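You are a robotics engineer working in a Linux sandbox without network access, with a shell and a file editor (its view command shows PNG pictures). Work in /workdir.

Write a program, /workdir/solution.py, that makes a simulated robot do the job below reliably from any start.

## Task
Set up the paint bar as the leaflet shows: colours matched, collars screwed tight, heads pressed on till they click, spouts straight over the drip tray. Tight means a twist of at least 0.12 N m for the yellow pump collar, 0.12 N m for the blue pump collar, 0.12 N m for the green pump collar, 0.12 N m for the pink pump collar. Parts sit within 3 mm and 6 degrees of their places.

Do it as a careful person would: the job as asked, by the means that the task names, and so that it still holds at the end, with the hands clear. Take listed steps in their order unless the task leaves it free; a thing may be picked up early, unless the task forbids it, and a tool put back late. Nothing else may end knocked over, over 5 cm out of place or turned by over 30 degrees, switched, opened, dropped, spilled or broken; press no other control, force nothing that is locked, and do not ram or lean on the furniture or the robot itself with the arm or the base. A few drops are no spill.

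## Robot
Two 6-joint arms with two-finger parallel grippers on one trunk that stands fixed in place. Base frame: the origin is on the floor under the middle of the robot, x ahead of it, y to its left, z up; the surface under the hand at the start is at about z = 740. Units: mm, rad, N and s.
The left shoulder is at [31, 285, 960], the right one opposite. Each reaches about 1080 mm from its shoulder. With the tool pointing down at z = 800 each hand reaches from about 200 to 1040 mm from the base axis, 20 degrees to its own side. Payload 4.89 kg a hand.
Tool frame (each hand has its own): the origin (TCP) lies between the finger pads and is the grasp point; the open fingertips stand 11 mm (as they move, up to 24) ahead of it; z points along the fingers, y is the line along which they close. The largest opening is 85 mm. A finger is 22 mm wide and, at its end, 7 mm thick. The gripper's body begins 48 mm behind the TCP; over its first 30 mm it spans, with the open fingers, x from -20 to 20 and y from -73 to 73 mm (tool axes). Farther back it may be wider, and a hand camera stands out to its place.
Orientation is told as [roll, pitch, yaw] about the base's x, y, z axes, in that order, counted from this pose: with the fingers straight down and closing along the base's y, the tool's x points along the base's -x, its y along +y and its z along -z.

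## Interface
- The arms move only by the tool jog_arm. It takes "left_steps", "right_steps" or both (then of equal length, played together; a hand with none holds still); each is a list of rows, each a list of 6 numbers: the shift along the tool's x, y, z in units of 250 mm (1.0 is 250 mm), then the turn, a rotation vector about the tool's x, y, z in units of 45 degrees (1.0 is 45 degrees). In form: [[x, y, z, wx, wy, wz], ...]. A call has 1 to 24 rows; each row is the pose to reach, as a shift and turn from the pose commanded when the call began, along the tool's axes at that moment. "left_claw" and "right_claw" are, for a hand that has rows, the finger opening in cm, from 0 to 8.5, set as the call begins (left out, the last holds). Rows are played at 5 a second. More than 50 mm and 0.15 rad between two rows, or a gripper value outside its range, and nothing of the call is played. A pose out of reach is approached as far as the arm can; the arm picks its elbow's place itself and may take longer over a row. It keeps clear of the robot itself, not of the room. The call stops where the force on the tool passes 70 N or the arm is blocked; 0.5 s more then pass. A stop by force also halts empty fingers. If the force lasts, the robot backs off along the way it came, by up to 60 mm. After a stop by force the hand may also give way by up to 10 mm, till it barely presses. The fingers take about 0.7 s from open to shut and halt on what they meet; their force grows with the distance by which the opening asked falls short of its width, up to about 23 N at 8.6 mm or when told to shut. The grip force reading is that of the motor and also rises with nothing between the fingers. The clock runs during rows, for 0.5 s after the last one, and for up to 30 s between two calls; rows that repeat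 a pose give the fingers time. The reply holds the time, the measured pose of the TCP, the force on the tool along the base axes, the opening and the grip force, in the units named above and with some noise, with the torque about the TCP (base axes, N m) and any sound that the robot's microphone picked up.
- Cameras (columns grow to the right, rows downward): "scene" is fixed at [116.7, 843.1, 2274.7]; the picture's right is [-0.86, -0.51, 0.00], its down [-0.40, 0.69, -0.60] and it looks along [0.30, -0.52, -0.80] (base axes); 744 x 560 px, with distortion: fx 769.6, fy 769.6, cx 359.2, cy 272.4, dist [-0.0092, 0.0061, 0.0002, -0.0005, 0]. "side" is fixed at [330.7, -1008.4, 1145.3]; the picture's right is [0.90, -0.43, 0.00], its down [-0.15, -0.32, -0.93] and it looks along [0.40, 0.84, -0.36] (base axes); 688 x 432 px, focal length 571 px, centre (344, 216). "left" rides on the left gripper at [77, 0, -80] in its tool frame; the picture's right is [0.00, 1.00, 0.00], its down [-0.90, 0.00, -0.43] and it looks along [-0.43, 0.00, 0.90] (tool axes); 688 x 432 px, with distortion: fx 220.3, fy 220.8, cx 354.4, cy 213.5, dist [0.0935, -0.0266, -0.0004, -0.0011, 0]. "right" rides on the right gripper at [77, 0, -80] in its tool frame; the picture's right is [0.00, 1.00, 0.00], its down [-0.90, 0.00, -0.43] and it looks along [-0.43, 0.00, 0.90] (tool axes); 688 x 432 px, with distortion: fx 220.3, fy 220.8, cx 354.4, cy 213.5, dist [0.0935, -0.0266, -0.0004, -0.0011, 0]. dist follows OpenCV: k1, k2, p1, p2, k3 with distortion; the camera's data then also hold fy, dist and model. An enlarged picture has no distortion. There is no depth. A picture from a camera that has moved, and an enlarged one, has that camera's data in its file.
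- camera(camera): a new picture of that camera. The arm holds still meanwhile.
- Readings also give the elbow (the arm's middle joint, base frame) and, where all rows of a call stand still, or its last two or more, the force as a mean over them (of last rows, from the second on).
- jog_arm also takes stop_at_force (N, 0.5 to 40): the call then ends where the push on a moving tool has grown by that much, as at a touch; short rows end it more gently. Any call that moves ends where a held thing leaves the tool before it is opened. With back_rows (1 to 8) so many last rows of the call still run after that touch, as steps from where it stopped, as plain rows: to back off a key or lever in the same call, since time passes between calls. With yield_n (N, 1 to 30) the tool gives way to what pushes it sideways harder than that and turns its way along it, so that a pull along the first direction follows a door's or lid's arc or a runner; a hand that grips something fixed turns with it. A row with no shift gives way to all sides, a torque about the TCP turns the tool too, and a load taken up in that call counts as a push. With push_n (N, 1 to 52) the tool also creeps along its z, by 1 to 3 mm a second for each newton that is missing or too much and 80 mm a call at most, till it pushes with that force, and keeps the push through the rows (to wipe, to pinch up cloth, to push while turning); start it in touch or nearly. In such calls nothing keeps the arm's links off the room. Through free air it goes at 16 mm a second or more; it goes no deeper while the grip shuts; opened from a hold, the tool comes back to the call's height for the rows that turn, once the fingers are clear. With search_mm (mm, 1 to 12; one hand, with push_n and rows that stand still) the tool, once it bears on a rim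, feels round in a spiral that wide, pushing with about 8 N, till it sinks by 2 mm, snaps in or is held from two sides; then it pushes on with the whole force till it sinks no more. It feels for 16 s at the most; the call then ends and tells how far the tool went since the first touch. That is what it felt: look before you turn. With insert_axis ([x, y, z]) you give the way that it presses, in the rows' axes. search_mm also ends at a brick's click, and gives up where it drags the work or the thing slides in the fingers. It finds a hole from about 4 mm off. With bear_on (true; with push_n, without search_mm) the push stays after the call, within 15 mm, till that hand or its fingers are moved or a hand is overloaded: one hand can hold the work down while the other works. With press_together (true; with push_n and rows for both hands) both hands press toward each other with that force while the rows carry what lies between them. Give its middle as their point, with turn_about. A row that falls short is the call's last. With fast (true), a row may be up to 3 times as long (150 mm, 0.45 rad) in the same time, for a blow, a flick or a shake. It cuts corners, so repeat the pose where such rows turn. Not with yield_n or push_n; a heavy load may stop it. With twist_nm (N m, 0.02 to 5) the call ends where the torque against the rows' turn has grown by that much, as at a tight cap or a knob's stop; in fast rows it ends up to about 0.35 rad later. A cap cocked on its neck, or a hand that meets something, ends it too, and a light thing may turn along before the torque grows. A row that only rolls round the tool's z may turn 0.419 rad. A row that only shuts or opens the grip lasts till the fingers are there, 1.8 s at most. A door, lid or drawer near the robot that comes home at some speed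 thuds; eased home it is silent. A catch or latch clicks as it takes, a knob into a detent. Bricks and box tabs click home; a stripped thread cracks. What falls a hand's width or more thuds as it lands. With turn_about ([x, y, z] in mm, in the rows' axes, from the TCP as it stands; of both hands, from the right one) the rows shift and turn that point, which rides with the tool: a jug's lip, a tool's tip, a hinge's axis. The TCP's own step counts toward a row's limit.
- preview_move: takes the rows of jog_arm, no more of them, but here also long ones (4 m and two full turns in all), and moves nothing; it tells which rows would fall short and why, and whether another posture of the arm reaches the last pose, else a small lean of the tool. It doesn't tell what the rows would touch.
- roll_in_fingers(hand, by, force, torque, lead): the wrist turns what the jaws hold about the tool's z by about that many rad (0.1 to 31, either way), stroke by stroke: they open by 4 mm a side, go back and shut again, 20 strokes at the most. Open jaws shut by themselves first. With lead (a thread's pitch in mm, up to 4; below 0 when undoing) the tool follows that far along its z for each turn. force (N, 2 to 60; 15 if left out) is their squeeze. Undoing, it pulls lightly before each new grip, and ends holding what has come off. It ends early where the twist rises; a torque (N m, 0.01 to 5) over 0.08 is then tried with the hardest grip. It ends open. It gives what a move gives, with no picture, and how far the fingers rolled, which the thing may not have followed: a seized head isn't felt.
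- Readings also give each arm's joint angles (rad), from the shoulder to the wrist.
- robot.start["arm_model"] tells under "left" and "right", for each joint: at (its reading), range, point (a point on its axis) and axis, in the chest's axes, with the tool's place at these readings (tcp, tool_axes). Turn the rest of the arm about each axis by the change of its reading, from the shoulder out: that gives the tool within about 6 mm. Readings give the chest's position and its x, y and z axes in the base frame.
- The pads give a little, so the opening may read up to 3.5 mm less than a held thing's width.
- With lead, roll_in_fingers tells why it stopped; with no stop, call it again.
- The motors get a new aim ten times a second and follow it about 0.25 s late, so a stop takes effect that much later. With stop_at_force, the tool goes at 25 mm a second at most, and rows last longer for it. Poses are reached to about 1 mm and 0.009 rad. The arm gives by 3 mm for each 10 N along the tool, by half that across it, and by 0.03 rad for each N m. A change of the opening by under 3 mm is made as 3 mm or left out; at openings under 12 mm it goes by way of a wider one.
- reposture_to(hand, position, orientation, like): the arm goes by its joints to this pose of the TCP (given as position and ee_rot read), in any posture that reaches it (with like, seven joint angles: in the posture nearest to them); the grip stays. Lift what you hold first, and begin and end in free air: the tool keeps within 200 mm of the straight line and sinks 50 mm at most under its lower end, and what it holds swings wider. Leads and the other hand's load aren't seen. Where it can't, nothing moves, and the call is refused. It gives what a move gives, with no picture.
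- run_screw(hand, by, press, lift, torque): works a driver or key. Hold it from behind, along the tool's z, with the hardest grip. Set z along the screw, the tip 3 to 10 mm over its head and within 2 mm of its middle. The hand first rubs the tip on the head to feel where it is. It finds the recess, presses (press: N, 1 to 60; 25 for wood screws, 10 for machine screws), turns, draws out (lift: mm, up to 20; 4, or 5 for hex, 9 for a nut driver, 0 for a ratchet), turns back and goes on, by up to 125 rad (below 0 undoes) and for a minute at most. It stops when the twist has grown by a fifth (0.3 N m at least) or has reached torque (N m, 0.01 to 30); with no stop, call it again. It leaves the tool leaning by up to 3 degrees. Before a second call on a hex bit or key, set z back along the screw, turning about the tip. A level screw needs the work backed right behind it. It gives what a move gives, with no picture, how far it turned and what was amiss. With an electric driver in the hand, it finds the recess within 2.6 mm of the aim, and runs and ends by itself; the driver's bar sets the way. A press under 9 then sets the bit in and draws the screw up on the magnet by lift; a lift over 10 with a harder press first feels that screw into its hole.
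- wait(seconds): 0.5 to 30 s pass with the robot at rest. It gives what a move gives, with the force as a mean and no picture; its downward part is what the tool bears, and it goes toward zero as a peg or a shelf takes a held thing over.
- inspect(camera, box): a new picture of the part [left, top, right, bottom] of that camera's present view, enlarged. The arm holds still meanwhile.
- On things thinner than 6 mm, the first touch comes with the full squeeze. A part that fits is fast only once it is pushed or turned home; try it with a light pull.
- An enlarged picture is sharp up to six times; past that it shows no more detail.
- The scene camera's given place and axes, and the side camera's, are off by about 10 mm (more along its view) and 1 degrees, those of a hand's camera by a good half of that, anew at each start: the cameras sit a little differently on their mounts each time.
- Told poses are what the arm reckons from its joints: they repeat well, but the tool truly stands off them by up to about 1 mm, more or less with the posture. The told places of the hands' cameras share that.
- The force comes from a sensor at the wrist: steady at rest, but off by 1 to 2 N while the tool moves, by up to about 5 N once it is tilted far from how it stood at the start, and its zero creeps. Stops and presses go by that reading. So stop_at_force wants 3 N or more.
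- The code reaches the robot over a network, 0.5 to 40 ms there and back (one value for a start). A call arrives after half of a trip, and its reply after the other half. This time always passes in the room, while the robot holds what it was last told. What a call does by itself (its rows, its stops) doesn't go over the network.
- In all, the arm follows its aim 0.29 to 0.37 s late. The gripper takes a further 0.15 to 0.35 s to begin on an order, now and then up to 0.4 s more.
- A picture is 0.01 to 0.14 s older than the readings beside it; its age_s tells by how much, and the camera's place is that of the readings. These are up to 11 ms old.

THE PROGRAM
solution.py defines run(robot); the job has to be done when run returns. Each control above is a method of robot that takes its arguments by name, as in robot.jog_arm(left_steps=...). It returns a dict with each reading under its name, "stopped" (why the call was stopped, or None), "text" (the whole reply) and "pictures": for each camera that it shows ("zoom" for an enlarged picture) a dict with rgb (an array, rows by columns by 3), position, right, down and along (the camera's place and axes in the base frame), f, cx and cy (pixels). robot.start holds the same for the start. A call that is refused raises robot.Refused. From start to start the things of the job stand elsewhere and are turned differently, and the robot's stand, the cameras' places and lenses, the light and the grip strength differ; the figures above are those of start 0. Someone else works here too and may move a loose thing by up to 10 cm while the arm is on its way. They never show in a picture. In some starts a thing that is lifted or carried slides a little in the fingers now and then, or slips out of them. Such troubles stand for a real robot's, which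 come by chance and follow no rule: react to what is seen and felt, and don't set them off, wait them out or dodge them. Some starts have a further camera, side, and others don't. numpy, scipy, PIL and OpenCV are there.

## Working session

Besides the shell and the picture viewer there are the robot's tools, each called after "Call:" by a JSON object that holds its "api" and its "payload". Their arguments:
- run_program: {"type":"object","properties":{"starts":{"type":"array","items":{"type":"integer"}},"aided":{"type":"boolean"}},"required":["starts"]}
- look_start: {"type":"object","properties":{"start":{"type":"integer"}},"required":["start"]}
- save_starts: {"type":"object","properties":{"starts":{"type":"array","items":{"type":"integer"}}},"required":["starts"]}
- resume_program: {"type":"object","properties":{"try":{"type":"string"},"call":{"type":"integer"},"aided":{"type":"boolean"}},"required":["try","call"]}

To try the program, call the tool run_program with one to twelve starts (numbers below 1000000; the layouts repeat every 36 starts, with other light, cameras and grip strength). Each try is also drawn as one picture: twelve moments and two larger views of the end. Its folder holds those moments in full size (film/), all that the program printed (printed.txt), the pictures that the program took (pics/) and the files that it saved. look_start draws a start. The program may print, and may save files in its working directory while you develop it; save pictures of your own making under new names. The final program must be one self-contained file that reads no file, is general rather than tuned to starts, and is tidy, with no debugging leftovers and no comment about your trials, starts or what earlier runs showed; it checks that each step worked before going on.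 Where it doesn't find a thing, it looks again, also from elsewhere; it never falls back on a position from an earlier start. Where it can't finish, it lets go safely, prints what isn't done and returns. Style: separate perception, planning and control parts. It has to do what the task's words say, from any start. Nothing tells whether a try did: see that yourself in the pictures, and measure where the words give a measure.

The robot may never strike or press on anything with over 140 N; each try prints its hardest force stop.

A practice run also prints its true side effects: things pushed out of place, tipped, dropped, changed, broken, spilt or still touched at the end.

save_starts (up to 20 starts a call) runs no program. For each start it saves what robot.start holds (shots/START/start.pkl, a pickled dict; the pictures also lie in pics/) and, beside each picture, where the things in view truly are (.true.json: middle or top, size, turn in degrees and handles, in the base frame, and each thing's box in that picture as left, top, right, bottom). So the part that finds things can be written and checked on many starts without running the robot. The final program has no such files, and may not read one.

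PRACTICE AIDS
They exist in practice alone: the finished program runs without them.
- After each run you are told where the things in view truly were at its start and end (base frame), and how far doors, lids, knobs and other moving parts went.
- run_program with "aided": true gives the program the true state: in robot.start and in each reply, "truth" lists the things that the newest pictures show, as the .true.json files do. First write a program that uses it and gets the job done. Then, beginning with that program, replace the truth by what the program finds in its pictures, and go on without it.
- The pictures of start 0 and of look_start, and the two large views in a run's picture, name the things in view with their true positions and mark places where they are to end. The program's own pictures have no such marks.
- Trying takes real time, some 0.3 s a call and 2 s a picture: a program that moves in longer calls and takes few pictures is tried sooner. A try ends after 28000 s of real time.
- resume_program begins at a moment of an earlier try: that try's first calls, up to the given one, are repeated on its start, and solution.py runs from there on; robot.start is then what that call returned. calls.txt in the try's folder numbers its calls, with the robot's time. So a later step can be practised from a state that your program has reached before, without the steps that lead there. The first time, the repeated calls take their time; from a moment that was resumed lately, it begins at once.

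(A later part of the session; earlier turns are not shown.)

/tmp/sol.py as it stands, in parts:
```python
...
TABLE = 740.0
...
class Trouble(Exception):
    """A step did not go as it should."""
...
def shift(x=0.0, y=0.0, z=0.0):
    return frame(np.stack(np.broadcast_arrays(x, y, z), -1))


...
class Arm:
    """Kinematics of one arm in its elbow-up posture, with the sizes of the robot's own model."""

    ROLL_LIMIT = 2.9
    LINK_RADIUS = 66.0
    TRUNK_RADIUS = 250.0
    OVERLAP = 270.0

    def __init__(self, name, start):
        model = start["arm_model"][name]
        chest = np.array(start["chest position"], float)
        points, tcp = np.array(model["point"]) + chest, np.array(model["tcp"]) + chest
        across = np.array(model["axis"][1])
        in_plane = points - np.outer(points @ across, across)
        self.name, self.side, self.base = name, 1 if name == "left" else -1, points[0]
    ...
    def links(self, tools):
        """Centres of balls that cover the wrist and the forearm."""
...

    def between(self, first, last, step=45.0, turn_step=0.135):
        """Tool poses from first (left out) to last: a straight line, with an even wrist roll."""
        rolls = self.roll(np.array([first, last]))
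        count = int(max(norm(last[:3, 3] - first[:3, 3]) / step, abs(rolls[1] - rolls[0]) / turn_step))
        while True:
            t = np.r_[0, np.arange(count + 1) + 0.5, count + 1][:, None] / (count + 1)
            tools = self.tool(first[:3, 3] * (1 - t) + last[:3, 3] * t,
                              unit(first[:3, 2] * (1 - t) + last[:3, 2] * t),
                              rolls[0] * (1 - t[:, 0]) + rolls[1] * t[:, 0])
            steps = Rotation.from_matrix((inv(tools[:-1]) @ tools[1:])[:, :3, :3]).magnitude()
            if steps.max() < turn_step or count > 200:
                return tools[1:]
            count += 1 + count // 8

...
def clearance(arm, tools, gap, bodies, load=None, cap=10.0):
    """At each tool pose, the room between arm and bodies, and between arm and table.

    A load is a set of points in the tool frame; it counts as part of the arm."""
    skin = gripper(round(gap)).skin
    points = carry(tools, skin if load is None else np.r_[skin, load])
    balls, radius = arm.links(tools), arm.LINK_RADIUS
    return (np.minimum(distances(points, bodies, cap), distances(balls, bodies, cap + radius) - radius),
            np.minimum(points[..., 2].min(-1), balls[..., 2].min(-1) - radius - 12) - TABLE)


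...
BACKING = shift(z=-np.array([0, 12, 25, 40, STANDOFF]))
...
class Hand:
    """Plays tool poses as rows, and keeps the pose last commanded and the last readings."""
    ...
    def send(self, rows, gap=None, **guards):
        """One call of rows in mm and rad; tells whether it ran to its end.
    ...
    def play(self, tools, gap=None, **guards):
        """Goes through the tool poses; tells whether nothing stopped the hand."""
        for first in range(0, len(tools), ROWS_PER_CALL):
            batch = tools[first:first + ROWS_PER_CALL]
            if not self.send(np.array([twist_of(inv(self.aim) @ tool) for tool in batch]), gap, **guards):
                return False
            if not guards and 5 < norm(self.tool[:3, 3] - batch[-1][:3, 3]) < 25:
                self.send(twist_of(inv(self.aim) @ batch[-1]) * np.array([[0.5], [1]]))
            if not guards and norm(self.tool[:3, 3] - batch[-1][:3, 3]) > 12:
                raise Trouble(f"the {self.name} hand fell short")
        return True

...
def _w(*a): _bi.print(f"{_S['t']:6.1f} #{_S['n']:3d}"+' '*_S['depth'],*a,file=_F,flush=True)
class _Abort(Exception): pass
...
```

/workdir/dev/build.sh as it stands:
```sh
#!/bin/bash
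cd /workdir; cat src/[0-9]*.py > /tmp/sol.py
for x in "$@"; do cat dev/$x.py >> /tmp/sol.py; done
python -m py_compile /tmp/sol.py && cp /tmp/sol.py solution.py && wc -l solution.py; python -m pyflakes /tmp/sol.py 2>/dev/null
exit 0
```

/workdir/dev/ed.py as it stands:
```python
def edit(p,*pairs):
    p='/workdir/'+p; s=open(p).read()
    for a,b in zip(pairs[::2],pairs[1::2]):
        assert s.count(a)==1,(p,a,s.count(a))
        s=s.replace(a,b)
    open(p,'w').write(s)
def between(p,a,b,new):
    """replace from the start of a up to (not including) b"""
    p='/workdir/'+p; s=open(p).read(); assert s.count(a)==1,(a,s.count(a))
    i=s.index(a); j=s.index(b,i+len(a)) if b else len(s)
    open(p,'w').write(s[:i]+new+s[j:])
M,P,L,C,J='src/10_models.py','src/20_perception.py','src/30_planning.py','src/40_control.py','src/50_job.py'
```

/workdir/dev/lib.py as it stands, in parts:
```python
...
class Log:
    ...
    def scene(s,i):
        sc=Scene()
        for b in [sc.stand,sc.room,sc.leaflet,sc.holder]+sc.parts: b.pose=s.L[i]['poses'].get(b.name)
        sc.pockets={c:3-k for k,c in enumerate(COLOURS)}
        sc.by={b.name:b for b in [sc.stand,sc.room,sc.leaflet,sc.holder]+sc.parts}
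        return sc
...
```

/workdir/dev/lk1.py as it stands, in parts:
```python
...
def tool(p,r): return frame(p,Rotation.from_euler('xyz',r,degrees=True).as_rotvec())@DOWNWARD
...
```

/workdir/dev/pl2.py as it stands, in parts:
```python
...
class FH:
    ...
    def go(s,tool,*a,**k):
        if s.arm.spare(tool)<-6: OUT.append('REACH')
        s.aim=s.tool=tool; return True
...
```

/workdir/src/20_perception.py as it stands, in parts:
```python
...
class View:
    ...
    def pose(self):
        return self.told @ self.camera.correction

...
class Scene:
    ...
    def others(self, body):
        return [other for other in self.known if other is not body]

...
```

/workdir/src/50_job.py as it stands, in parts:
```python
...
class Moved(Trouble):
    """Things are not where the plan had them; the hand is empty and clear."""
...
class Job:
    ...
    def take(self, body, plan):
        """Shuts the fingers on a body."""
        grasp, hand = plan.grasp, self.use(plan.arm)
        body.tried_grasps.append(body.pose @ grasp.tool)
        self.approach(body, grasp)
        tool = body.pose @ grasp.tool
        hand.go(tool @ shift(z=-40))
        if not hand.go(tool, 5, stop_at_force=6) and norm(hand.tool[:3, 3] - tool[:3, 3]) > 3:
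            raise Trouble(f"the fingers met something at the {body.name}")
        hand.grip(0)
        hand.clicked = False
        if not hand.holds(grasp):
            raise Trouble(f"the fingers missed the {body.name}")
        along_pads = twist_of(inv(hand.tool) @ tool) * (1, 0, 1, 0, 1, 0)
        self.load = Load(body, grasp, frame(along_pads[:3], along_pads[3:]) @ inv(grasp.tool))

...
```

```bash
cd /workdir && python /tmp/e.py && cat > /tmp/e.py <<'EOF'
exec(open('dev/ed.py').read())
edit(L,'''    LINK_RADIUS = 66.0
''','''    LINK_RADIUS = 66.0
    MOTOR_RADIUS = 81.0
''','''    def between(self, first, last,''','''    def headroom(self, tools):
        """How high the wrist's motors are over the table."""
        return self.links(tools)[..., 2].min(-1) - self.MOTOR_RADIUS - TABLE

    def between(self, first, last,''',
'''            np.minimum(points[..., 2].min(-1), balls[..., 2].min(-1) - radius - 12) - TABLE)
''','''            np.minimum(points[..., 2].min(-1) - TABLE, arm.headroom(tools)))
''')
edit(C,'''        """Goes through the tool poses; tells whether nothing stopped the hand."""
''','''        """Goes through the tool poses; tells whether nothing stopped the hand."""
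        if self.arm.headroom(tools).min() < min(self.arm.headroom(self.aim), 0) - 6:
            raise Trouble(f"the {self.name} wrist would come down on the table")
''')
edit(J,'''        tool = body.pose @ grasp.tool
        hand.go(tool @ shift(z=-40))
''','''        tool = body.pose @ grasp.tool
        if np.min(clearance(hand.arm, tool @ BACKING, grasp.opening, self.scene.others(body))) < -2.5:
            raise Moved(f"there is less room at the {body.name} than it seemed")
        hand.go(tool @ shift(z=-40))
''')
EOF
python /tmp/e.py; dev/build.sh hook; cat dev/pl2.py; cat dev/drop.py
```

```text
2293 solution.py
# kinematic run of the whole job on true layouts
exec(open('/workdir/dev/lib.py').read())
class FH:
    def __init__(s,arm): s.arm=arm; s.name=arm.name; s.aim=s.tool=parking(arm); s.gap=85
    def play(s,tools,gap=None,**k): s.aim=s.tool=tools[-1]; s.gap=s.gap if gap is None else gap; return True
    def go(s,tool,*a,**k):
        if s.arm.spare(tool)<-6: OUT.append('REACH')
        s.aim=s.tool=tool; return True
    def grip(s,g): s.gap=g
    def sweep(s,*a,**k): return True
def desc(p,b):
    pk=b.pose@p.grasp.tool; pl=p.goal@p.grasp.tool
    return f"{b.name} {p.arm.name[0]} w{p.grasp.width:.0f}/{p.grasp.opening:.0f} {angle_between(pk[:3,2],-UP):.0f}>{angle_between(pl[:3,2],-UP):.0f} c{p.cost:.0f}"
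class Dry(Job):
    def __init__(s,i,edit=None):
        s.arms=arms_of(i); s.hands=[FH(a) for a in s.arms]; s.scene=sc=Scene(); s.hand=s.load=None; s.missing=set(); s.fastened=set(); s.straightened=set()
        s.effort=dict.fromkeys(sc.parts+[sc.holder],0.); B=true_scene(i); sc.pockets={c:3-k for k,c in enumerate(COLOURS)}; s.holder_home=None
        for b in [sc.stand,sc.room,sc.leaflet,sc.holder]+sc.parts:
            if b.name in B: sc.put(b,B[b.name].pose)
            else: OUT.append('no '+b.name); s.missing.add(b)
    def survey(s): pass
    def inspect(s): pass
    def look_for(s,b):
        if b.pose is None: raise Lost('lost '+b.name)
        s.missing.discard(b)
    def take(s,b,p):
        s.use(p.arm); s.travel(b.pose@p.grasp.tool@BACKING[-1],p.grasp.opening); s.hand.go(b.pose@p.grasp.tool); s.hand.gap=p.grasp.width
        if p.grasp.opening in (43,27) and p.cost>8: OUT.append('spout '+desc(p,b))
        s.load=Load(b,p.grasp,inv(p.grasp.tool))
    def check_grip(s): pass
    def check_seat(s,b): pass
    def check_load(s,p): pass
    def recover(s,b): s.load=None
    def lay_down(s,pose):
        s.travel(s.hand.arm.within_reach(shift(z=50)@pose@inv(s.load.held),0)); s.hand.go(pose@inv(s.load.held)); b=s.load.body; s.let_go()
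        if b.kind=='head':
            yaw=np.degrees(np.arctan2(pose[1,0],pose[0,0])); base=shift(*pose[:2,3],TABLE)@turn('z',yaw)
            side=FALLEN['head'][int(pose[2,1]<0)]; yaw-=np.degrees(np.arctan2(side[1,0],side[0,0]))
            b.pose=base if pose[2,2]>.7 else shift(*pose[:2,3],TABLE)@turn('z',yaw)@side if pose[2,2]>-.7 else pose; OUT[-1]+=' t%.0f'%angle_between(pose[:3,2],UP)
    def slide_holder(s,p):
        h=s.scene.holder; P0=h.pose; OUT.append('slide '+desc(p,h)+str(twist_of(p.goal)[[0,1,5]]-twist_of(P0)[[0,1,5]])); s.pick(h,p); s.hand.go(shift(z=-3)@s.hand.aim); s.let_go()
        for b in s.scene.parts:
            if distances(b.pose[None,:3,3]*(1,1,0)+UP*(TABLE+4),[h.at(P0)],1)[0]<0: b.pose=h.pose@inv(P0)@b.pose
    def relay(s,b,p,l=()): OUT.append('relay '+'BRUSH '*bool(l)+desc(p,b)); Job.relay(s,b,p,l)
    def seat(s,b,p):
        if p.cost>11: OUT.append(desc(p,b))
        s.pick(b,p); s.travel(shift(z=s.target(b).rise)@p.goal@p.grasp.tool); s.hand.go(p.goal@p.grasp.tool); s.let_go(); s.scene.note_seating(b)
        if b.kind=='head': s.fastened.add(b); plan_press(b,s.arms,s.scene.known)
    def screw(s,b):
        st=plan_stroke(b,s.arms,s.scene.known,s.active)
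        if not st: raise Lost('NOSTROKE')
        if st.span<300: OUT.append(f'stroke {b.colour} {st.span}/{angle_between(st.grip[:3,2],-UP):.0f}')
        h=s.use(st.arm); g=turn('z',st.start)@st.grip
        s.travel(h.arm.within_reach(frame(b.pose[:3,3])@g@shift(z=-45),1),48); b.pose=s.scene.nearest_place(b); h.go(frame(b.pose[:3,3])@g); h.gap=43; s.back_off(); s.fastened.add(b)
_pr=print
def print(*a): OUT.append('!'+str(a[0]))
if __name__=='__main__':
  for i in map(int,sys.argv[1:]) if sys.argv[1:] else range(36):
    OUT=[]; t0=time.time(); j=Dry(i); j.run(); j.return_holder(); j.park()
    _pr(i,f'{time.time()-t0:.0f}s','; '.join(OUT),*['UNDONE '+p.name for p in j.scene.parts if not j.done(p)],flush=True)

# ---- dev experiment: drop parts, then right them
def print(*a):
    _bi.print(f"[{_S['t']:.0f}s #{_S['n']}]",*a); _w('PRINT',*a)
    if _S['t']>1000: raise _Abort()
def _tr(b):
    for n,t in _S['truth'].items():
        if (b.colour or '') in n and {'pump':'collar'}.get(b.kind,b.kind) in n: return f"{t['centre']} tilt {t['tilt']}"
def _exp(self):
    self.survey(); sc=self.scene; rng=np.random.default_rng(int(abs(sc.stand.pose[0,3]+sc.stand.pose[1,3])))
    heads=sorted(sc.heads.values(),key=lambda b:b.pose[0,3])[:3]; bottles=sorted(sc.bottles.values(),key=lambda b:b.pose[0,3])[:2]
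    for n in range(40):
        b=heads[n%3]
        def drop():
            if b in self.missing: self.look_for(b)
            plan=plan_relay(b,None,self.arms,sc.known,self.active)
            if not plan: raise Lost('no plan to drop '+b.name)
            self.pick(b,plan); arm=self.hand.arm
            for _ in range(600):
                t=tool_at(plan.goal[:3,3]+(0,0,rng.uniform(55,110)),rng.uniform(0,360),rng.uniform(-80,80))@turn('x',rng.uniform(-50,50))
                if angle_between((t@self.load.held)[:3,2],UP)>(55 if b.kind=='head' else 35) and arm.spare(t)>10 and min(clearance(arm,t[None],70,sc.others(b),carry(self.load.held,b.shape.skin),cap=40))[0]>22 and angle_between(t[:3,2],-UP)<75: break
            self.travel(t); self.hand.grip(70); self.load=None; b.pose=plan.goal; self.missing.add(b)
        self.attempt(b,drop); msg=[]
        for k in range(5):
            if b in self.missing: self.attempt(b,partial(self.look_for,b))
            msg.append(f"est {angle_between(b.pose[:3,2],UP):.0f} true {_tr(b)}")
            if b in self.missing or b.pose[2,2]>.98 and b.pose[2,3]<TABLE+4: break
            plan=plan_relay(b,None,self.arms,sc.known,self.active)
            if not plan: msg.append('NOPLAN'); break
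            msg.append(f"w{plan.grasp.width:.0f} t{angle_between(plan.goal[:3,2],UP):.0f} l{angle_between((plan.goal@plan.grasp.tool)[:3,2],-UP):.0f}")
            self.attempt(b,partial(self.relay,b,plan))
        print(b.name,' > '.join(msg))
Job.run=_exp
```

```bash
cd /workdir && cat > dev/chaos.py <<'EOF'

# ---- dev experiment: the fingers open somewhere along a carry, to exercise the recovery
def print(*a):
    _bi.print(f"[{_S['t']:.0f}s #{_S['n']}]",*[str(x)[:70] for x in a]); _w('PRINT',*a)
    if _S['t']>1900: raise _Abort()
_pl=Hand.play
def _play(self,tools,gap=None,**g):
    j=_S['job']
    if 'rng' not in _S and j.scene.tray.pose is not None: _S['rng']=np.random.default_rng(int(abs(j.scene.tray.pose[0,3]*1000))); _S['drops']=0
    if j.load and j.load.body.kind!='holder' and len(tools)>8 and not g and _S['drops']<5 and _S['rng'].uniform()<{'bottle':.25,'pump':.22,'tray':.3,'head':.35}[j.load.body.kind]:
        _S['drops']+=1; k=_S['rng'].integers(1,len(tools)+1)
        if not _pl(self,tools[:k],gap): return False
        print('DROP',j.load.body.name,(self.tool@j.load.held)[:3,3].round())
        self.send(np.zeros((2,6)),min(self.gap+22,85)); self.reply=dict(self.reply,stopped='dropped'); return False
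    return _pl(self,tools,gap,**g)
Hand.play=_play
EOF
cd dev; (timeout 560 python pl2.py $(seq 0 17) > /tmp/pa.txt 2>&1 & timeout 560 python pl2.py $(seq 18 35) > /tmp/pb.txt 2>&1; wait); cat /tmp/pa.txt /tmp/pb.txt | cut -c1-330
```

```text
0 21s relay yellow pump r w33/50 2>0 c0; relay blue pump r w33/50 17>15 c2
1 31s relay yellow pump r w33/50 2>0 c2; relay blue pump r w6/20 2>0 c5; relay pink pump r w6/20 0>0 c4
2 17s relay pink pump r w33/50 2>0 c0; relay yellow pump r w9/23 15>0 c3
3 15s yellow pump r w33/50 35>55 c13; relay pink pump r w33/50 0>0 c0
4 29s relay green head l w24/42 45>45 c5 t0; relay green pump r w33/50 13>15 c1; relay blue pump r w6/20 0>0 c5; relay yellow pump r w20/32 15>0 c8; pink head r w24/42 15>15 c13
5 95s relay pink pump r w33/50 2>0 c0; relay blue pump r w33/50 17>15 c0; relay pink head r w71/82 12>12 c6 t0; relay green pump r w33/50 15>0 c3
6 30s relay pink pump r w33/50 2>0 c2; relay blue pump r w33/50 15>0 c1; relay yellow pump r w33/50 17>15 c2; relay green pump r w20/32 15>0 c4
7 20s relay blue pump r w33/50 2>0 c0; relay green pump r w6/20 15>0 c4
8 78s relay yellow head r w24/42 30>30 c5 t0; relay yellow pump r w9/23 15>0 c5; relay green pump r w6/20 2>0 c5; relay pink pump r w20/32 0>0 c6
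9 23s yellow pump r w33/41 43>45 c11; relay blue pump l w33/50 2>0 c0; relay pink pump l w6/20 0>0 c4
10 25s relay yellow pump r w33/41 17>15 c3; relay blue pump l w33/50 2>0 c4; relay pink pump r w6/20 15>0 c6
11 29s pink pump r w33/41 43>45 c16; relay blue pump r w33/50 2>0 c0; relay yellow pump r w33/50 2>0 c0; relay green pump r w6/20 15>0 c4
12 17s relay blue pump r w33/50 32>30 c3; relay yellow pump l w6/20 2>0 c4
13 28s relay green pump r w33/50 2>0 c2; relay yellow pump r w6/20 2>0 c4; relay blue pump r w20/32 2>0 c4
18 50s relay pink pump l w33/50 15>15 c0; relay green pump r w33/50 2>0 c2; relay yellow pump r w33/50 17>15 c0; relay blue pump r w20/32 15>0 c7
19 24s relay green pump r w6/20 15>0 c6; relay blue pump r w20/32 30>0 c5; relay yellow head r w24/42 0>0 c3 t0
20 21s relay blue pump l w6/20 13>15 c6; relay blue head r w71/82 0>0 c7 t0; relay green head r w71/82 32>32 c10 t0
21 20s relay pink pump r w33/50 0>0 c3; relay green pump r w9/23 15>0 c4; yellow head r w24/33 15>15 c12; relay green head r w71/82 22>22 c7 t0
22 35s relay yellow pump r w33/50 17>15 c2; relay pink pump r w33/50 13>15 c3; relay blue pump r w6/20 23>15 c7
23 43s relay yellow pump l w33/50 17>15 c0; relay pink pump r w33/50 2>0 c2; relay green pump r w9/23 15>0 c3
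24 29s relay green pump r w33/50 2>0 c2; relay pink pump r w33/50 17>15 c1; relay yellow pump r w33/50 15>0 c4
25 15s yellow pump r w33/41 33>55 c14; relay pink pump l w33/50 0>0 c0; relay blue pump r w6/20 20>15 c7
26 19s pink pump r w33/50 33>55 c13; relay yellow pump r w33/50 0>0 c0; relay blue pump r w6/20 2>0 c4
27 22s relay blue pump r w33/50 2>0 c0; relay pink pump r w6/20 0>0 c7
28 23s green pump r w33/41 43>45 c11; yellow pump r w33/41 33>55 c12; relay pink pump r w9/23 0>0 c3; relay blue pump r w9/23 2>0 c3
29 31s relay blue pump r w33/50 13>15 c2; relay pink bottle l w24/42 52>52 c11; relay pink pump r w33/50 2>0 c0; relay yellow pump r w20/32 15>0 c4
30 12s relay pink pump r w33/50 2>0 c0; relay blue pump r w6/20 2>0 c4
31 13s stroke green 175/10; stroke yellow 175/10; stroke blue 135/20; relay pink pump r w33/50 17>15 c0; slide holder r w48/68 0>0 c0[-70.   0.   0.]; slide holder r w48/68 0>0 c0[70.  0.  0.]
32 29s relay pink pump l w33/50 15>15 c0; relay green pump r w33/50 2>0 c2; relay blue pump r w33/50 2>0 c0; relay yellow pump r w20/32 2>0 c6
33 23s relay blue pump l w6/20 32>30 c8; relay blue bottle l w46/66 48>48 c9; stroke green 175/10; stroke blue 135/20; relay yellow pump r w6/20 2>0 c4; stroke yellow 175/10; relay pink pump r w6/20 23>15 c6
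34 13s relay blue pump r w33/50 2>0 c0; relay yellow pump r w33/50 13>15 c0
35 7s relay yellow pump r w33/50 2>0 c0
```

```bash
cd /workdir/dev; top -bn1 | head -12; (timeout 400 python pl2.py 14 15 5 > /tmp/pa.txt 2>&1 & timeout 400 python pl2.py 16 17 8 > /tmp/pb.txt 2>&1; wait); cat /tmp/pa.txt /tmp/pb.txt | cut -c1-330; cd ..; dev/build.sh hook chaos
```

```text
top - 17:04:35 up  9:25,  0 users,  load average: 0.96, 1.46, 1.57
Tasks: 78 total, 1 running, 77 sleep, 0 d-sleep, 0 stopped, 0 zombie
%Cpu(s):  0.0 us,  0.0 sy,  0.0 ni,100.0 id,  0.0 wa,  0.0 hi,  0.0 si,  0.0 st 
MiB Mem :   3984.7 total,   3386.4 free,    403.5 used,    445.2 buff/cache     
MiB Swap:      0.0 total,      0.0 free,      0.0 used.   3581.2 avail Mem 

  PID USER      PR  NI    VIRT    RES    SHR S  %CPU  %MEM     TIME+ COMMAND
  439 root      20   0   29148  23552   5648 S   5.0   0.6   3:10.82 python3.13
    1 root      10 -10   67332  14476   9928 S   0.0   0.4   2:29.52 process_a+
    2 root      20   0       0      0      0 S   0.0   0.0   0:00.01 kthreadd
    3 root      20   0       0      0      0 S   0.0   0.0   0:00.00 pool_work+
    4 root       0 -20       0      0      0 I   0.0   0.0   0:00.00 kworker/R+
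14 150s relay blue pump l w20/32 30>0 c6; relay pink pump r w20/32 15>0 c9; slide holder r w48/68 0>0 c0[ 0.    0.   -0.79]; relay green pump r w6/20 47>15 c10; slide holder r w48/68 0>0 c0[0.   0.   0.79]
15 14s relay green pump r w33/50 2>0 c0; relay blue pump r w33/50 13>15 c1
5 89s relay pink pump r w33/50 2>0 c0; relay blue pump r w33/50 17>15 c0; relay pink head r w71/82 12>12 c6 t0; relay green pump r w33/50 15>0 c3
16 15s pink pump r w33/41 33>55 c15; relay yellow pump r w6/20 3>0 c4; relay green pump r w6/20 20>15 c4
17 6s relay pink pump r w33/50 2>0 c0
8 75s relay yellow head r w24/42 30>30 c5 t0; relay yellow pump r w9/23 15>0 c5; relay green pump r w6/20 2>0 c5; relay pink pump r w20/32 0>0 c6
2309 solution.py
```

Call:
{"api": "run_program", "payload": {"starts": [142,143,144,145,146,147,148,150,151], "aided": true}}

```text
start 142: the program ran to its end; ended at 1132 s after 577 calls; force stops 0; side effects: none; picture: runs/027_start142/film.png
truly, at the start (base frame, mm): drip tray middle [801.0, 269.0, 750.0], turned -92.0 degrees; square yellow bottle middle [676.0, 424.0, 789.0], turned 112.0 degrees; square blue bottle middle [588.0, 432.0, 789.0], turned 54.0 degrees; square green bottle middle [643.0, 275.0, 789.0], turned 155.0 degrees; square pink bottle middle [492.0, 115.0, 789.0], turned 101.0 degrees; yellow pump collar middle [799.0, -538.0, 756.0], turned -38.0 degrees; yellow pump head middle [456.0, -569.0, 750.0], turned -26.0 degrees; blue pump collar middle [802.0, 37.0, 756.0], turned -106.0 degrees; blue pump head middle [845.0, -352.0, 750.0], turned 141.0 degrees; green pump collar middle [526.0, -359.0, 756.0], turned 108.0 degrees; green pump head middle [667.0, -287.0, 750.0], turned 8.0 degrees; pink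 pump collar middle [614.0, -403.0, 756.0], turned -79.0 degrees; pink pump head middle [671.0, -592.0, 750.0], turned 155.0 degrees; pump holder middle [749.0, -384.0, 780.0], turned -94.0 degrees; paint bar stand middle [659.0, -40.0, 758.0], turned -90.0 degrees
truly, at the end (base frame, mm): drip tray middle [622.0, -41.0, 759.0], turned -90.0 degrees; square yellow bottle middle [692.0, 76.0, 797.0], turned 90.0 degrees; square blue bottle middle [691.0, -1.0, 797.0], turned 0.0 degrees; square green bottle middle [691.0, -80.0, 797.0], turned 90.0 degrees; square pink bottle middle [691.0, -157.0, 797.0], turned 89.0 degrees; yellow pump collar middle [692.0, 76.0, 817.0], turned 83.0 degrees; yellow pump head middle [668.0, 76.0, 872.0], turned -90.0 degrees; blue pump collar middle [691.0, -1.0, 818.0], turned 67.0 degrees; blue pump head middle [667.0, -1.0, 872.0], turned -90.0 degrees; green pump collar middle [691.0, -80.0, 818.0], turned -53.0 degrees; green pump head middle [668.0, -80.0, 872.0], turned -90.0 degrees; pink pump collar middle [691.0, -157.0, 818.0], turned 154.0 degrees; pink pump head middle [668.0, -157.0, 872.0], turned -90.0 degrees; pump holder middle [747.0, -384.0, 780.0], turned -95.0 degrees
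[119s #60] DROP blue bottle [691.  -1. 818.]
[120s #61] the left hand was stopped on its way: dropped
[302s #166] the pink pump does not go in
[306s #168] DROP pink pump [536. -86. 939.]
[308s #169] the right hand was stopped on its way: dropped
[562s #293] DROP yellow pump [ 772. -540.  881.]
[563s #294] the right hand was stopped on its way: dropped
[843s #454] DROP blue head [ 829. -371.  808.]
[845s #455] the right hand was stopped on its way: dropped
[872s #471] DROP blue head [ 838. -380.  847.]
[874s #472] the right hand was stopped on its way: dropped
[925s #485] the fingers missed the blue head
[1005s #511] something has moved at the blue head
[1132s #577] The paint bar is set up.
wall 1148 cpu 173 views 114

start 143: the program ran to its end; ended at 868 s after 447 calls; force stops 0; side effects: none; picture: runs/027_start143/film.png
truly, at the start (base frame, mm): drip tray middle [834.0, 266.0, 750.0], turned 2.0 degrees; square yellow bottle middle [800.0, 478.0, 789.0], turned 30.0 degrees; square blue bottle middle [615.0, 358.0, 789.0], turned -149.0 degrees; square green bottle middle [915.0, 55.0, 789.0], turned -172.0 degrees; square pink bottle middle [936.0, 378.0, 789.0], turned 40.0 degrees; yellow pump collar middle [741.0, -243.0, 756.0], turned 77.0 degrees; yellow pump head middle [625.0, -3.0, 750.0], turned -146.0 degrees; blue pump collar middle [809.0, -480.0, 756.0], turned -104.0 degrees; blue pump head middle [641.0, -435.0, 750.0], turned -66.0 degrees; green pump collar middle [715.0, -328.0, 756.0], turned -44.0 degrees; green pump head middle [675.0, -513.0, 750.0], turned -178.0 degrees; pink pump collar middle [638.0, -246.0, 756.0], turned 49.0 degrees; pink pump head middle [948.0, -384.0, 750.0], turned -6.0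 degrees; paint bar stand middle [759.0, 10.0, 758.0], turned -90.0 degrees; pump holder middle [849.0, -325.0, 780.0], turned -90.0 degrees
truly, at the end (base frame, mm): drip tray middle [723.0, 9.0, 759.0], turned -90.0 degrees; square yellow bottle middle [789.0, 126.0, 797.0], turned 0.0 degrees; square blue bottle middle [791.0, 49.0, 797.0], turned -180.0 degrees; square green bottle middle [791.0, -29.0, 797.0], turned -90.0 degrees; square pink bottle middle [792.0, -107.0, 797.0], turned -1.0 degrees; yellow pump collar middle [789.0, 126.0, 818.0], turned -72.0 degrees; yellow pump head middle [766.0, 126.0, 872.0], turned -89.0 degrees; blue pump collar middle [791.0, 49.0, 817.0], turned -176.0 degrees; blue pump head middle [767.0, 49.0, 872.0], turned -90.0 degrees; green pump collar middle [791.0, -29.0, 818.0], turned -113.0 degrees; green pump head middle [767.0, -29.0, 872.0], turned -90.0 degrees; pink pump collar middle [792.0, -107.0, 818.0], turned -85.0 degrees; pink pump head middle [768.0, -107.0, 872.0], turned -90.0 degrees
[70s #32] DROP yellow bottle [790. 126. 891.]
[72s #33] the left hand was stopped on its way: dropped
[134s #70] something has moved at the green bottle
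[144s #77] DROP green bottle [914.  56. 806.]
[145s #78] the left hand was stopped on its way: dropped
[170s #92] DROP yellow bottle [791. 126. 817.]
[171s #93] the left hand was stopped on its way: dropped
[284s #141] DROP green pump [789. -29. 985.]
[286s #142] the right hand was stopped on its way: dropped
[372s #185] DROP blue pump [790.  49. 985.]
[374s #186] the right hand was stopped on its way: dropped
[868s #447] The paint bar is set up.
wall 825 cpu 67 views 87

start 144: the program ran to its end; ended at 947 s after 468 calls; force stops 0; side effects: none; picture: runs/027_start144/film.png
truly, at the start (base frame, mm): drip tray middle [916.0, 259.0, 750.0], turned 158.0 degrees; square yellow bottle middle [686.0, 373.0, 789.0], turned 140.0 degrees; square blue bottle middle [536.0, 6.0, 789.0], turned 24.0 degrees; square green bottle middle [584.0, 188.0, 789.0], turned 142.0 degrees; square pink bottle middle [497.0, 175.0, 789.0], turned -153.0 degrees; yellow pump collar middle [830.0, -558.0, 756.0], turned 59.0 degrees; yellow pump head middle [637.0, -582.0, 750.0], turned -6.0 degrees; blue pump collar middle [872.0, -55.0, 756.0], turned 105.0 degrees; blue pump head middle [547.0, -279.0, 750.0], turned 91.0 degrees; green pump collar middle [751.0, -423.0, 756.0], turned -52.0 degrees; green pump head middle [643.0, -270.0, 750.0], turned -83.0 degrees; pink pump collar middle [494.0, -341.0, 756.0], turned 169.0 degrees; pink pump head middle [901.0, -411.0, 750.0], turned 174.0 degrees; pump holder middle [772.0, -365.0, 780.0], turned -71.0 degrees; paint bar stand middle [709.0, -40.0, 758.0], turned -90.0 degrees
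truly, at the end (base frame, mm): drip tray middle [672.0, -41.0, 759.0], turned 90.0 degrees; square yellow bottle middle [741.0, 77.0, 797.0], turned 90.0 degrees; square blue bottle middle [741.0, -1.0, 797.0], turned -1.0 degrees; square green bottle middle [742.0, -79.0, 797.0], turned 90.0 degrees; square pink bottle middle [741.0, -157.0, 797.0], turned 180.0 degrees; yellow pump collar middle [741.0, 77.0, 818.0], turned -133.0 degrees; yellow pump head middle [673.0, -58.0, 763.0], turned -171.0 degrees; blue pump collar middle [741.0, -1.0, 818.0], turned -82.0 degrees; blue pump head middle [718.0, -1.0, 872.0], turned -90.0 degrees; green pump collar middle [742.0, -79.0, 818.0], turned -97.0 degrees; green pump head middle [718.0, -79.0, 872.0], turned -90.0 degrees; pink pump collar middle [741.0, -157.0, 818.0], turned -84.0 degrees; pink pump head middle [718.0, -157.0, 872.0], turned -90.0 degrees
[352s #183] DROP yellow pump [ 851. -571.  863.]
[354s #184] the right hand was stopped on its way: dropped
[693s #372] DROP yellow head [ 639. -558.  808.]
[694s #373] the right hand was stopped on its way: dropped
[720s #388] DROP yellow head [742.  77. 900.]
[722s #389] the right hand was stopped on its way: dropped
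[823s #445] something has moved at the yellow head
[839s #454] DROP yellow head [736.  73. 897.]
[840s #455] the left hand was stopped on its way: dropped
[948s #468] Not done: yellow head
wall 1002 cpu 195 views 94

start 145: the program ran to its end; ended at 984 s after 515 calls; force stops 0; side effects: none; picture: runs/027_start145/film.png
truly, at the start (base frame, mm): drip tray middle [734.0, 251.0, 750.0], turned 14.0 degrees; square yellow bottle middle [588.0, 417.0, 789.0], turned -117.0 degrees; square blue bottle middle [677.0, 423.0, 789.0], turned -33.0 degrees; square green bottle middle [708.0, 516.0, 789.0], turned 23.0 degrees; square pink bottle middle [965.0, 363.0, 789.0], turned 78.0 degrees; yellow pump collar middle [938.0, -492.0, 756.0], turned -118.0 degrees; yellow pump head middle [664.0, -524.0, 750.0], turned -105.0 degrees; blue pump collar middle [784.0, -484.0, 756.0], turned 167.0 degrees; blue pump head middle [645.0, -432.0, 750.0], turned -163.0 degrees; green pump collar middle [627.0, -238.0, 756.0], turned -120.0 degrees; green pump head middle [901.0, -89.0, 750.0], turned 51.0 degrees; pink pump collar middle [937.0, -257.0, 756.0], turned 83.0 degrees; pink pump head middle [661.0, -332.0, 750.0], turned -141.0 degrees; paint bar stand middle [759.0, 10.0, 758.0], turned -90.0 degrees; pump holder middle [856.0, -345.0, 780.0], turned -89.0 degrees
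truly, at the end (base frame, mm): drip tray middle [723.0, 10.0, 759.0], turned -90.0 degrees; square yellow bottle middle [791.0, 127.0, 797.0], turned 180.0 degrees; square blue bottle middle [791.0, 49.0, 797.0], turned -90.0 degrees; square green bottle middle [791.0, -29.0, 797.0], turned -1.0 degrees; square pink bottle middle [791.0, -107.0, 797.0], turned 90.0 degrees; yellow pump collar middle [791.0, 127.0, 818.0], turned -79.0 degrees; yellow pump head middle [767.0, 127.0, 872.0], turned -90.0 degrees; blue pump collar middle [791.0, 49.0, 818.0], turned -34.0 degrees; blue pump head middle [768.0, 49.0, 872.0], turned -90.0 degrees; green pump collar middle [791.0, -29.0, 818.0], turned 50.0 degrees; green pump head middle [768.0, -29.0, 872.0], turned -90.0 degrees; pink pump collar middle [791.0, -107.0, 818.0], turned -109.0 degrees; pink pump head middle [768.0, -107.0, 872.0], turned -90.0 degrees
[177s #90] DROP green pump [ 654. -175.  928.]
[179s #91] the left hand was stopped on its way: dropped
[550s #269] DROP blue pump [ 714. -283.  881.]
[551s #270] the right hand was stopped on its way: dropped
[574s #283] DROP blue pump [ 717. -351.  824.]
[575s #284] the right hand was stopped on its way: dropped
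[598s #297] DROP blue pump [ 670. -257.  882.]
[600s #298] the right hand was stopped on its way: dropped
[800s #407] DROP blue head [ 714. -224.  905.]
[803s #408] the right hand was stopped on its way: dropped
[816s #416] something has moved at the green head
[860s #443] something has moved at the yellow head
[984s #515] The paint bar is set up.
wall 960 cpu 92 views 102

start 146: the program ran to its end; ended at 1021 s after 553 calls; force stops 0; side effects: none; picture: runs/027_start146/film.png
truly, at the start (base frame, mm): drip tray middle [633.0, 172.0, 750.0], turned 2.0 degrees; square yellow bottle middle [752.0, 343.0, 789.0], turned 76.0 degrees; square blue bottle middle [472.0, 57.0, 789.0], turned -116.0 degrees; square green bottle middle [614.0, 394.0, 789.0], turned -168.0 degrees; square pink bottle middle [560.0, 283.0, 789.0], turned 44.0 degrees; yellow pump collar middle [819.0, -245.0, 756.0], turned 7.0 degrees; yellow pump head middle [412.0, -251.0, 750.0], turned 146.0 degrees; blue pump collar middle [552.0, -95.0, 757.0], turned -115.0 degrees; blue pump head middle [477.0, -457.0, 750.0], turned -53.0 degrees; green pump collar middle [652.0, -343.0, 756.0], turned -39.0 degrees; green pump head middle [424.0, -84.0, 750.0], turned -31.0 degrees; pink pump collar middle [809.0, -536.0, 756.0], turned -1.0 degrees; pink pump head middle [658.0, -442.0, 750.0], turned 117.0 degrees; pump holder middle [749.0, -375.0, 780.0], turned -90.0 degrees; paint bar stand middle [659.0, -40.0, 758.0], turned -90.0 degrees; leaflet middle [985.0, -104.0, 873.0], turned -88.0 degrees
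truly, at the end (base frame, mm): drip tray middle [622.0, -40.0, 759.0], turned 90.0 degrees; square yellow bottle middle [691.0, 77.0, 797.0], turned 0.0 degrees; square blue bottle middle [691.0, -1.0, 797.0], turned -91.0 degrees; square green bottle middle [691.0, -79.0, 797.0], turned 180.0 degrees; square pink bottle middle [691.0, -157.0, 797.0], turned 179.0 degrees; yellow pump collar middle [691.0, 77.0, 818.0], turned -86.0 degrees; yellow pump head middle [667.0, 77.0, 872.0], turned -90.0 degrees; blue pump collar middle [691.0, -1.0, 818.0], turned 142.0 degrees; blue pump head middle [668.0, -1.0, 872.0], turned -90.0 degrees; green pump collar middle [691.0, -79.0, 818.0], turned 50.0 degrees; green pump head middle [668.0, -79.0, 872.0], turned -90.0 degrees; pink pump collar middle [691.0, -157.0, 818.0], turned -116.0 degrees; pink pump head middle [667.0, -157.0, 872.0], turned -90.0 degrees; pump holder middle [749.0, -375.0, 780.0], turned -90.0 degrees
[67s #32] DROP pink bottle [566. 263. 890.]
[68s #33] the left hand was stopped on its way: dropped
[111s #60] the left hand was stopped on its way: stopped in row 7 (left hand): th
[137s #74] the left hand was stopped on its way: stopped in row 8 (left hand): th
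[217s #117] the left hand was stopped on its way: stopped in row 10 (left hand): t
[365s #193] DROP green pump [ 641. -333.  929.]
[367s #194] the right hand was stopped on its way: dropped
[522s #272] something has moved at the yellow pump
[742s #385] DROP tray [627.  -5. 905.]
[743s #386] the right hand was stopped on its way: dropped
[801s #424] DROP green head [479. -67. 870.]
[802s #425] the right hand was stopped on its way: dropped
[871s #465] DROP blue head [ 496. -443.  904.]
[872s #466] the right hand was stopped on its way: dropped
[890s #475] something has moved at the pink head
[1021s #553] The paint bar is set up.
wall 984 cpu 83 views 110

start 147: the program ran to its end; ended at 971 s after 510 calls; force stops 0; side effects: none; picture: runs/027_start147/film.png
truly, at the start (base frame, mm): drip tray middle [814.0, 176.0, 750.0], turned 3.0 degrees; square yellow bottle middle [849.0, 410.0, 789.0], turned 154.0 degrees; square blue bottle middle [653.0, 353.0, 789.0], turned -71.0 degrees; square green bottle middle [773.0, 290.0, 789.0], turned -94.0 degrees; square pink bottle middle [904.0, 275.0, 789.0], turned -149.0 degrees; yellow pump collar middle [770.0, -240.0, 756.0], turned -64.0 degrees; yellow pump head middle [660.0, -556.0, 750.0], turned 49.0 degrees; blue pump collar middle [609.0, -508.0, 756.0], turned -179.0 degrees; blue pump head middle [705.0, -319.0, 750.0], turned -94.0 degrees; green pump collar middle [602.0, -316.0, 756.0], turned 113.0 degrees; green pump head middle [611.0, -407.0, 750.0], turned -119.0 degrees; pink pump collar middle [845.0, -58.0, 756.0], turned -26.0 degrees; pink pump head middle [529.0, -118.0, 750.0], turned 64.0 degrees; pump holder middle [799.0, -375.0, 780.0], turned -90.0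 degrees; paint bar stand middle [709.0, -40.0, 758.0], turned -90.0 degrees
truly, at the end (base frame, mm): drip tray middle [674.0, -41.0, 759.0], turned -90.0 degrees; square yellow bottle middle [741.0, 76.0, 797.0], turned 90.0 degrees; square blue bottle middle [741.0, -1.0, 797.0], turned 90.0 degrees; square green bottle middle [741.0, -80.0, 797.0], turned -90.0 degrees; square pink bottle middle [741.0, -157.0, 797.0], turned -180.0 degrees; yellow pump collar middle [741.0, 76.0, 818.0], turned 26.0 degrees; yellow pump head middle [718.0, 76.0, 872.0], turned -90.0 degrees; blue pump collar middle [741.0, -1.0, 818.0], turned -106.0 degrees; blue pump head middle [718.0, -1.0, 872.0], turned -90.0 degrees; green pump collar middle [741.0, -80.0, 818.0], turned -152.0 degrees; green pump head middle [718.0, -80.0, 872.0], turned -90.0 degrees; pink pump collar middle [741.0, -157.0, 818.0], turned -86.0 degrees; pink pump head middle [718.0, -157.0, 872.0], turned -90.0 degrees
[73s #32] DROP blue bottle [741.   0. 890.]
[75s #33] the left hand was stopped on its way: dropped
[116s #54] DROP green bottle [749.  24. 888.]
[118s #55] the left hand was stopped on its way: dropped
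[226s #114] DROP green bottle [822.  55. 900.]
[227s #115] the left hand was stopped on its way: dropped
[257s #129] DROP green bottle [477.  -5. 831.]
[259s #130] the left hand was stopped on its way: dropped
[293s #151] the green bottle is not seen at its place
[317s #163] DROP blue pump [ 644. -356.  937.]
[319s #164] the right hand was stopped on its way: dropped
[529s #272] the fingers met something at the blue pump
[971s #510] The paint bar is set up.
wall 922 cpu 79 views 100

start 148: the program ran to its end; ended at 998 s after 524 calls; force stops 0; side effects: none; picture: runs/027_start148/film.png
truly, at the start (base frame, mm): drip tray middle [802.0, 278.0, 750.0], turned -3.0 degrees; square yellow bottle middle [828.0, 451.0, 789.0], turned -105.0 degrees; square blue bottle middle [785.0, 368.0, 789.0], turned 179.0 degrees; square green bottle middle [611.0, 389.0, 789.0], turned 58.0 degrees; square pink bottle middle [919.0, 391.0, 789.0], turned 102.0 degrees; yellow pump collar middle [1015.0, -449.0, 756.0], turned 150.0 degrees; yellow pump head middle [725.0, -268.0, 750.0], turned 130.0 degrees; blue pump collar middle [903.0, -236.0, 764.0], turned 100.0 degrees; blue pump head middle [746.0, -399.0, 750.0], turned 134.0 degrees; green pump collar middle [884.0, -418.0, 756.0], turned -12.0 degrees; green pump head middle [961.0, -20.0, 750.0], turned -130.0 degrees; pink pump collar middle [890.0, -340.0, 756.0], turned -139.0 degrees; pink pump head middle [972.0, -142.0, 750.0], turned -85.0 degrees; paint bar stand middle [809.0, 60.0, 758.0], turned -90.0 degrees; pump holder middle [949.0, -306.0, 780.0], turned -90.0 degrees
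truly, at the end (base frame, mm): drip tray middle [773.0, 60.0, 759.0], turned 90.0 degrees; square yellow bottle middle [841.0, 177.0, 797.0], turned -90.0 degrees; square blue bottle middle [841.0, 99.0, 797.0], turned 179.0 degrees; square green bottle middle [842.0, 21.0, 797.0], turned 90.0 degrees; square pink bottle middle [841.0, -57.0, 797.0], turned 90.0 degrees; yellow pump collar middle [841.0, 177.0, 818.0], turned -25.0 degrees; yellow pump head middle [817.0, 177.0, 872.0], turned -90.0 degrees; blue pump collar middle [841.0, 99.0, 818.0], turned -74.0 degrees; blue pump head middle [817.0, 99.0, 872.0], turned -90.0 degrees; green pump collar middle [842.0, 21.0, 818.0], turned -113.0 degrees; green pump head middle [818.0, 21.0, 872.0], turned -90.0 degrees; pink pump collar middle [841.0, -57.0, 818.0], turned 6.0 degrees; pink pump head middle [817.0, -57.0, 872.0], turned -90.0 degrees
[126s #60] the left hand was stopped on its way: stopped in row 5 (left hand): th
[230s #118] DROP pink pump [ 830. -326.  882.]
[232s #119] the right hand was stopped on its way: dropped
[861s #444] something has moved at the blue head
[998s #524] The paint bar is set up.
wall 966 cpu 106 views 99

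start 150: the program ran to its end; ended at 1045 s after 546 calls; force stops 0; side effects: none; picture: runs/027_start150/film.png
truly, at the start (base frame, mm): drip tray middle [937.0, 173.0, 750.0], turned -4.0 degrees; square yellow bottle middle [713.0, 205.0, 789.0], turned -47.0 degrees; square blue bottle middle [740.0, 304.0, 789.0], turned -57.0 degrees; square green bottle middle [559.0, 266.0, 789.0], turned 109.0 degrees; square pink bottle middle [900.0, 369.0, 789.0], turned -76.0 degrees; yellow pump collar middle [934.0, -446.0, 756.0], turned 55.0 degrees; yellow pump head middle [542.0, -303.0, 750.0], turned 179.0 degrees; blue pump collar middle [913.0, -186.0, 756.0], turned 93.0 degrees; blue pump head middle [718.0, -643.0, 750.0], turned -49.0 degrees; green pump collar middle [801.0, -610.0, 756.0], turned 58.0 degrees; green pump head middle [627.0, -44.0, 750.0], turned -120.0 degrees; pink pump collar middle [747.0, -316.0, 756.0], turned -174.0 degrees; pink pump head middle [550.0, -203.0, 750.0], turned 159.0 degrees; pump holder middle [852.0, -472.0, 780.0], turned -102.0 degrees; paint bar stand middle [759.0, -90.0, 758.0], turned -90.0 degrees
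truly, at the end (base frame, mm): drip tray middle [724.0, -91.0, 759.0], turned 90.0 degrees; square yellow bottle middle [791.0, 27.0, 797.0], turned -90.0 degrees; square blue bottle middle [791.0, -51.0, 797.0], turned -90.0 degrees; square green bottle middle [791.0, -129.0, 797.0], turned 0.0 degrees; square pink bottle middle [791.0, -207.0, 797.0], turned -91.0 degrees; yellow pump collar middle [791.0, 27.0, 818.0], turned 102.0 degrees; yellow pump head middle [768.0, 27.0, 872.0], turned -90.0 degrees; blue pump collar middle [791.0, -51.0, 818.0], turned 106.0 degrees; blue pump head middle [768.0, -50.0, 872.0], turned -90.0 degrees; green pump collar middle [791.0, -129.0, 818.0], turned 88.0 degrees; green pump head middle [768.0, -129.0, 872.0], turned -90.0 degrees; pink pump collar middle [791.0, -207.0, 818.0], turned -57.0 degrees; pink pump head middle [768.0, -207.0, 872.0], turned -90.0 degrees
[120s #60] DROP green bottle [560. 267. 912.]
[122s #61] the left hand was stopped on its way: dropped
[332s #164] DROP blue pump [ 930. -186.  902.]
[333s #165] the right hand was stopped on its way: dropped
[512s #255] DROP blue pump [568.  55. 887.]
[514s #256] the right hand was stopped on its way: dropped
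[537s #269] DROP blue pump [757.   7. 964.]
[538s #270] the right hand was stopped on its way: dropped
[698s #348] DROP green pump [583. -30. 882.]
[699s #349] the right hand was stopped on its way: dropped
[740s #370] the left hand fell short
[742s #372] the left hand fell short
[1045s #546] The paint bar is set up.
wall 994 cpu 93 views 102

start 151: the program ran to its end; ended at 1001 s after 548 calls; force stops 0; side effects: none; picture: runs/027_start151/film.png
truly, at the start (base frame, mm): drip tray middle [656.0, 182.0, 750.0], turned -4.0 degrees; square yellow bottle middle [810.0, 438.0, 789.0], turned 2.0 degrees; square blue bottle middle [454.0, 199.0, 789.0], turned -57.0 degrees; square green bottle middle [649.0, 269.0, 789.0], turned -23.0 degrees; square pink bottle middle [751.0, 304.0, 789.0], turned -148.0 degrees; yellow pump collar middle [506.0, -440.0, 756.0], turned 114.0 degrees; yellow pump head middle [930.0, -372.0, 750.0], turned 75.0 degrees; blue pump collar middle [629.0, -533.0, 756.0], turned -24.0 degrees; blue pump head middle [494.0, -266.0, 750.0], turned 13.0 degrees; green pump collar middle [758.0, -333.0, 756.0], turned -27.0 degrees; green pump head middle [753.0, -16.0, 750.0], turned -30.0 degrees; pink pump collar middle [819.0, -513.0, 756.0], turned 175.0 degrees; pink pump head middle [774.0, -108.0, 750.0], turned 42.0 degrees; pump holder middle [686.0, -377.0, 780.0], turned -86.0 degrees; paint bar stand middle [609.0, -40.0, 758.0], turned -90.0 degrees; leaflet middle [923.0, -70.0, 873.0], turned -90.0 degrees
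truly, at the end (base frame, mm): drip tray middle [573.0, -39.0, 759.0], turned 90.0 degrees; square yellow bottle middle [642.0, 77.0, 797.0], turned 0.0 degrees; square blue bottle middle [641.0, -1.0, 797.0], turned -1.0 degrees; square green bottle middle [641.0, -79.0, 797.0], turned 0.0 degrees; square pink bottle middle [641.0, -157.0, 797.0], turned 90.0 degrees; yellow pump collar middle [642.0, 77.0, 818.0], turned -56.0 degrees; yellow pump head middle [618.0, 77.0, 872.0], turned -90.0 degrees; blue pump collar middle [641.0, -1.0, 818.0], turned 22.0 degrees; blue pump head middle [617.0, -1.0, 872.0], turned -90.0 degrees; green pump collar middle [641.0, -79.0, 818.0], turned -86.0 degrees; green pump head middle [617.0, -79.0, 872.0], turned -90.0 degrees; pink pump collar middle [641.0, -157.0, 818.0], turned -146.0 degrees; pink pump head middle [617.0, -157.0, 872.0], turned -90.0 degrees; pump holder middle [686.0, -377.0, 780.0], turned -86.0 degrees
[70s #32] DROP pink bottle [726. 199. 889.]
[72s #33] the left hand was stopped on its way: dropped
[93s #46] DROP blue bottle [520. 128. 890.]
[94s #47] the left hand was stopped on its way: dropped
[191s #103] DROP blue bottle [463. -15. 896.]
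[192s #104] the left hand was stopped on its way: dropped
[719s #383] DROP green head [678. -52. 900.]
[721s #384] the right hand was stopped on its way: dropped
[912s #495] DROP green head [553. 182. 872.]
[914s #496] the left hand was stopped on its way: dropped
[1001s #548] The paint bar is set up.
wall 948 cpu 93 views 108
```

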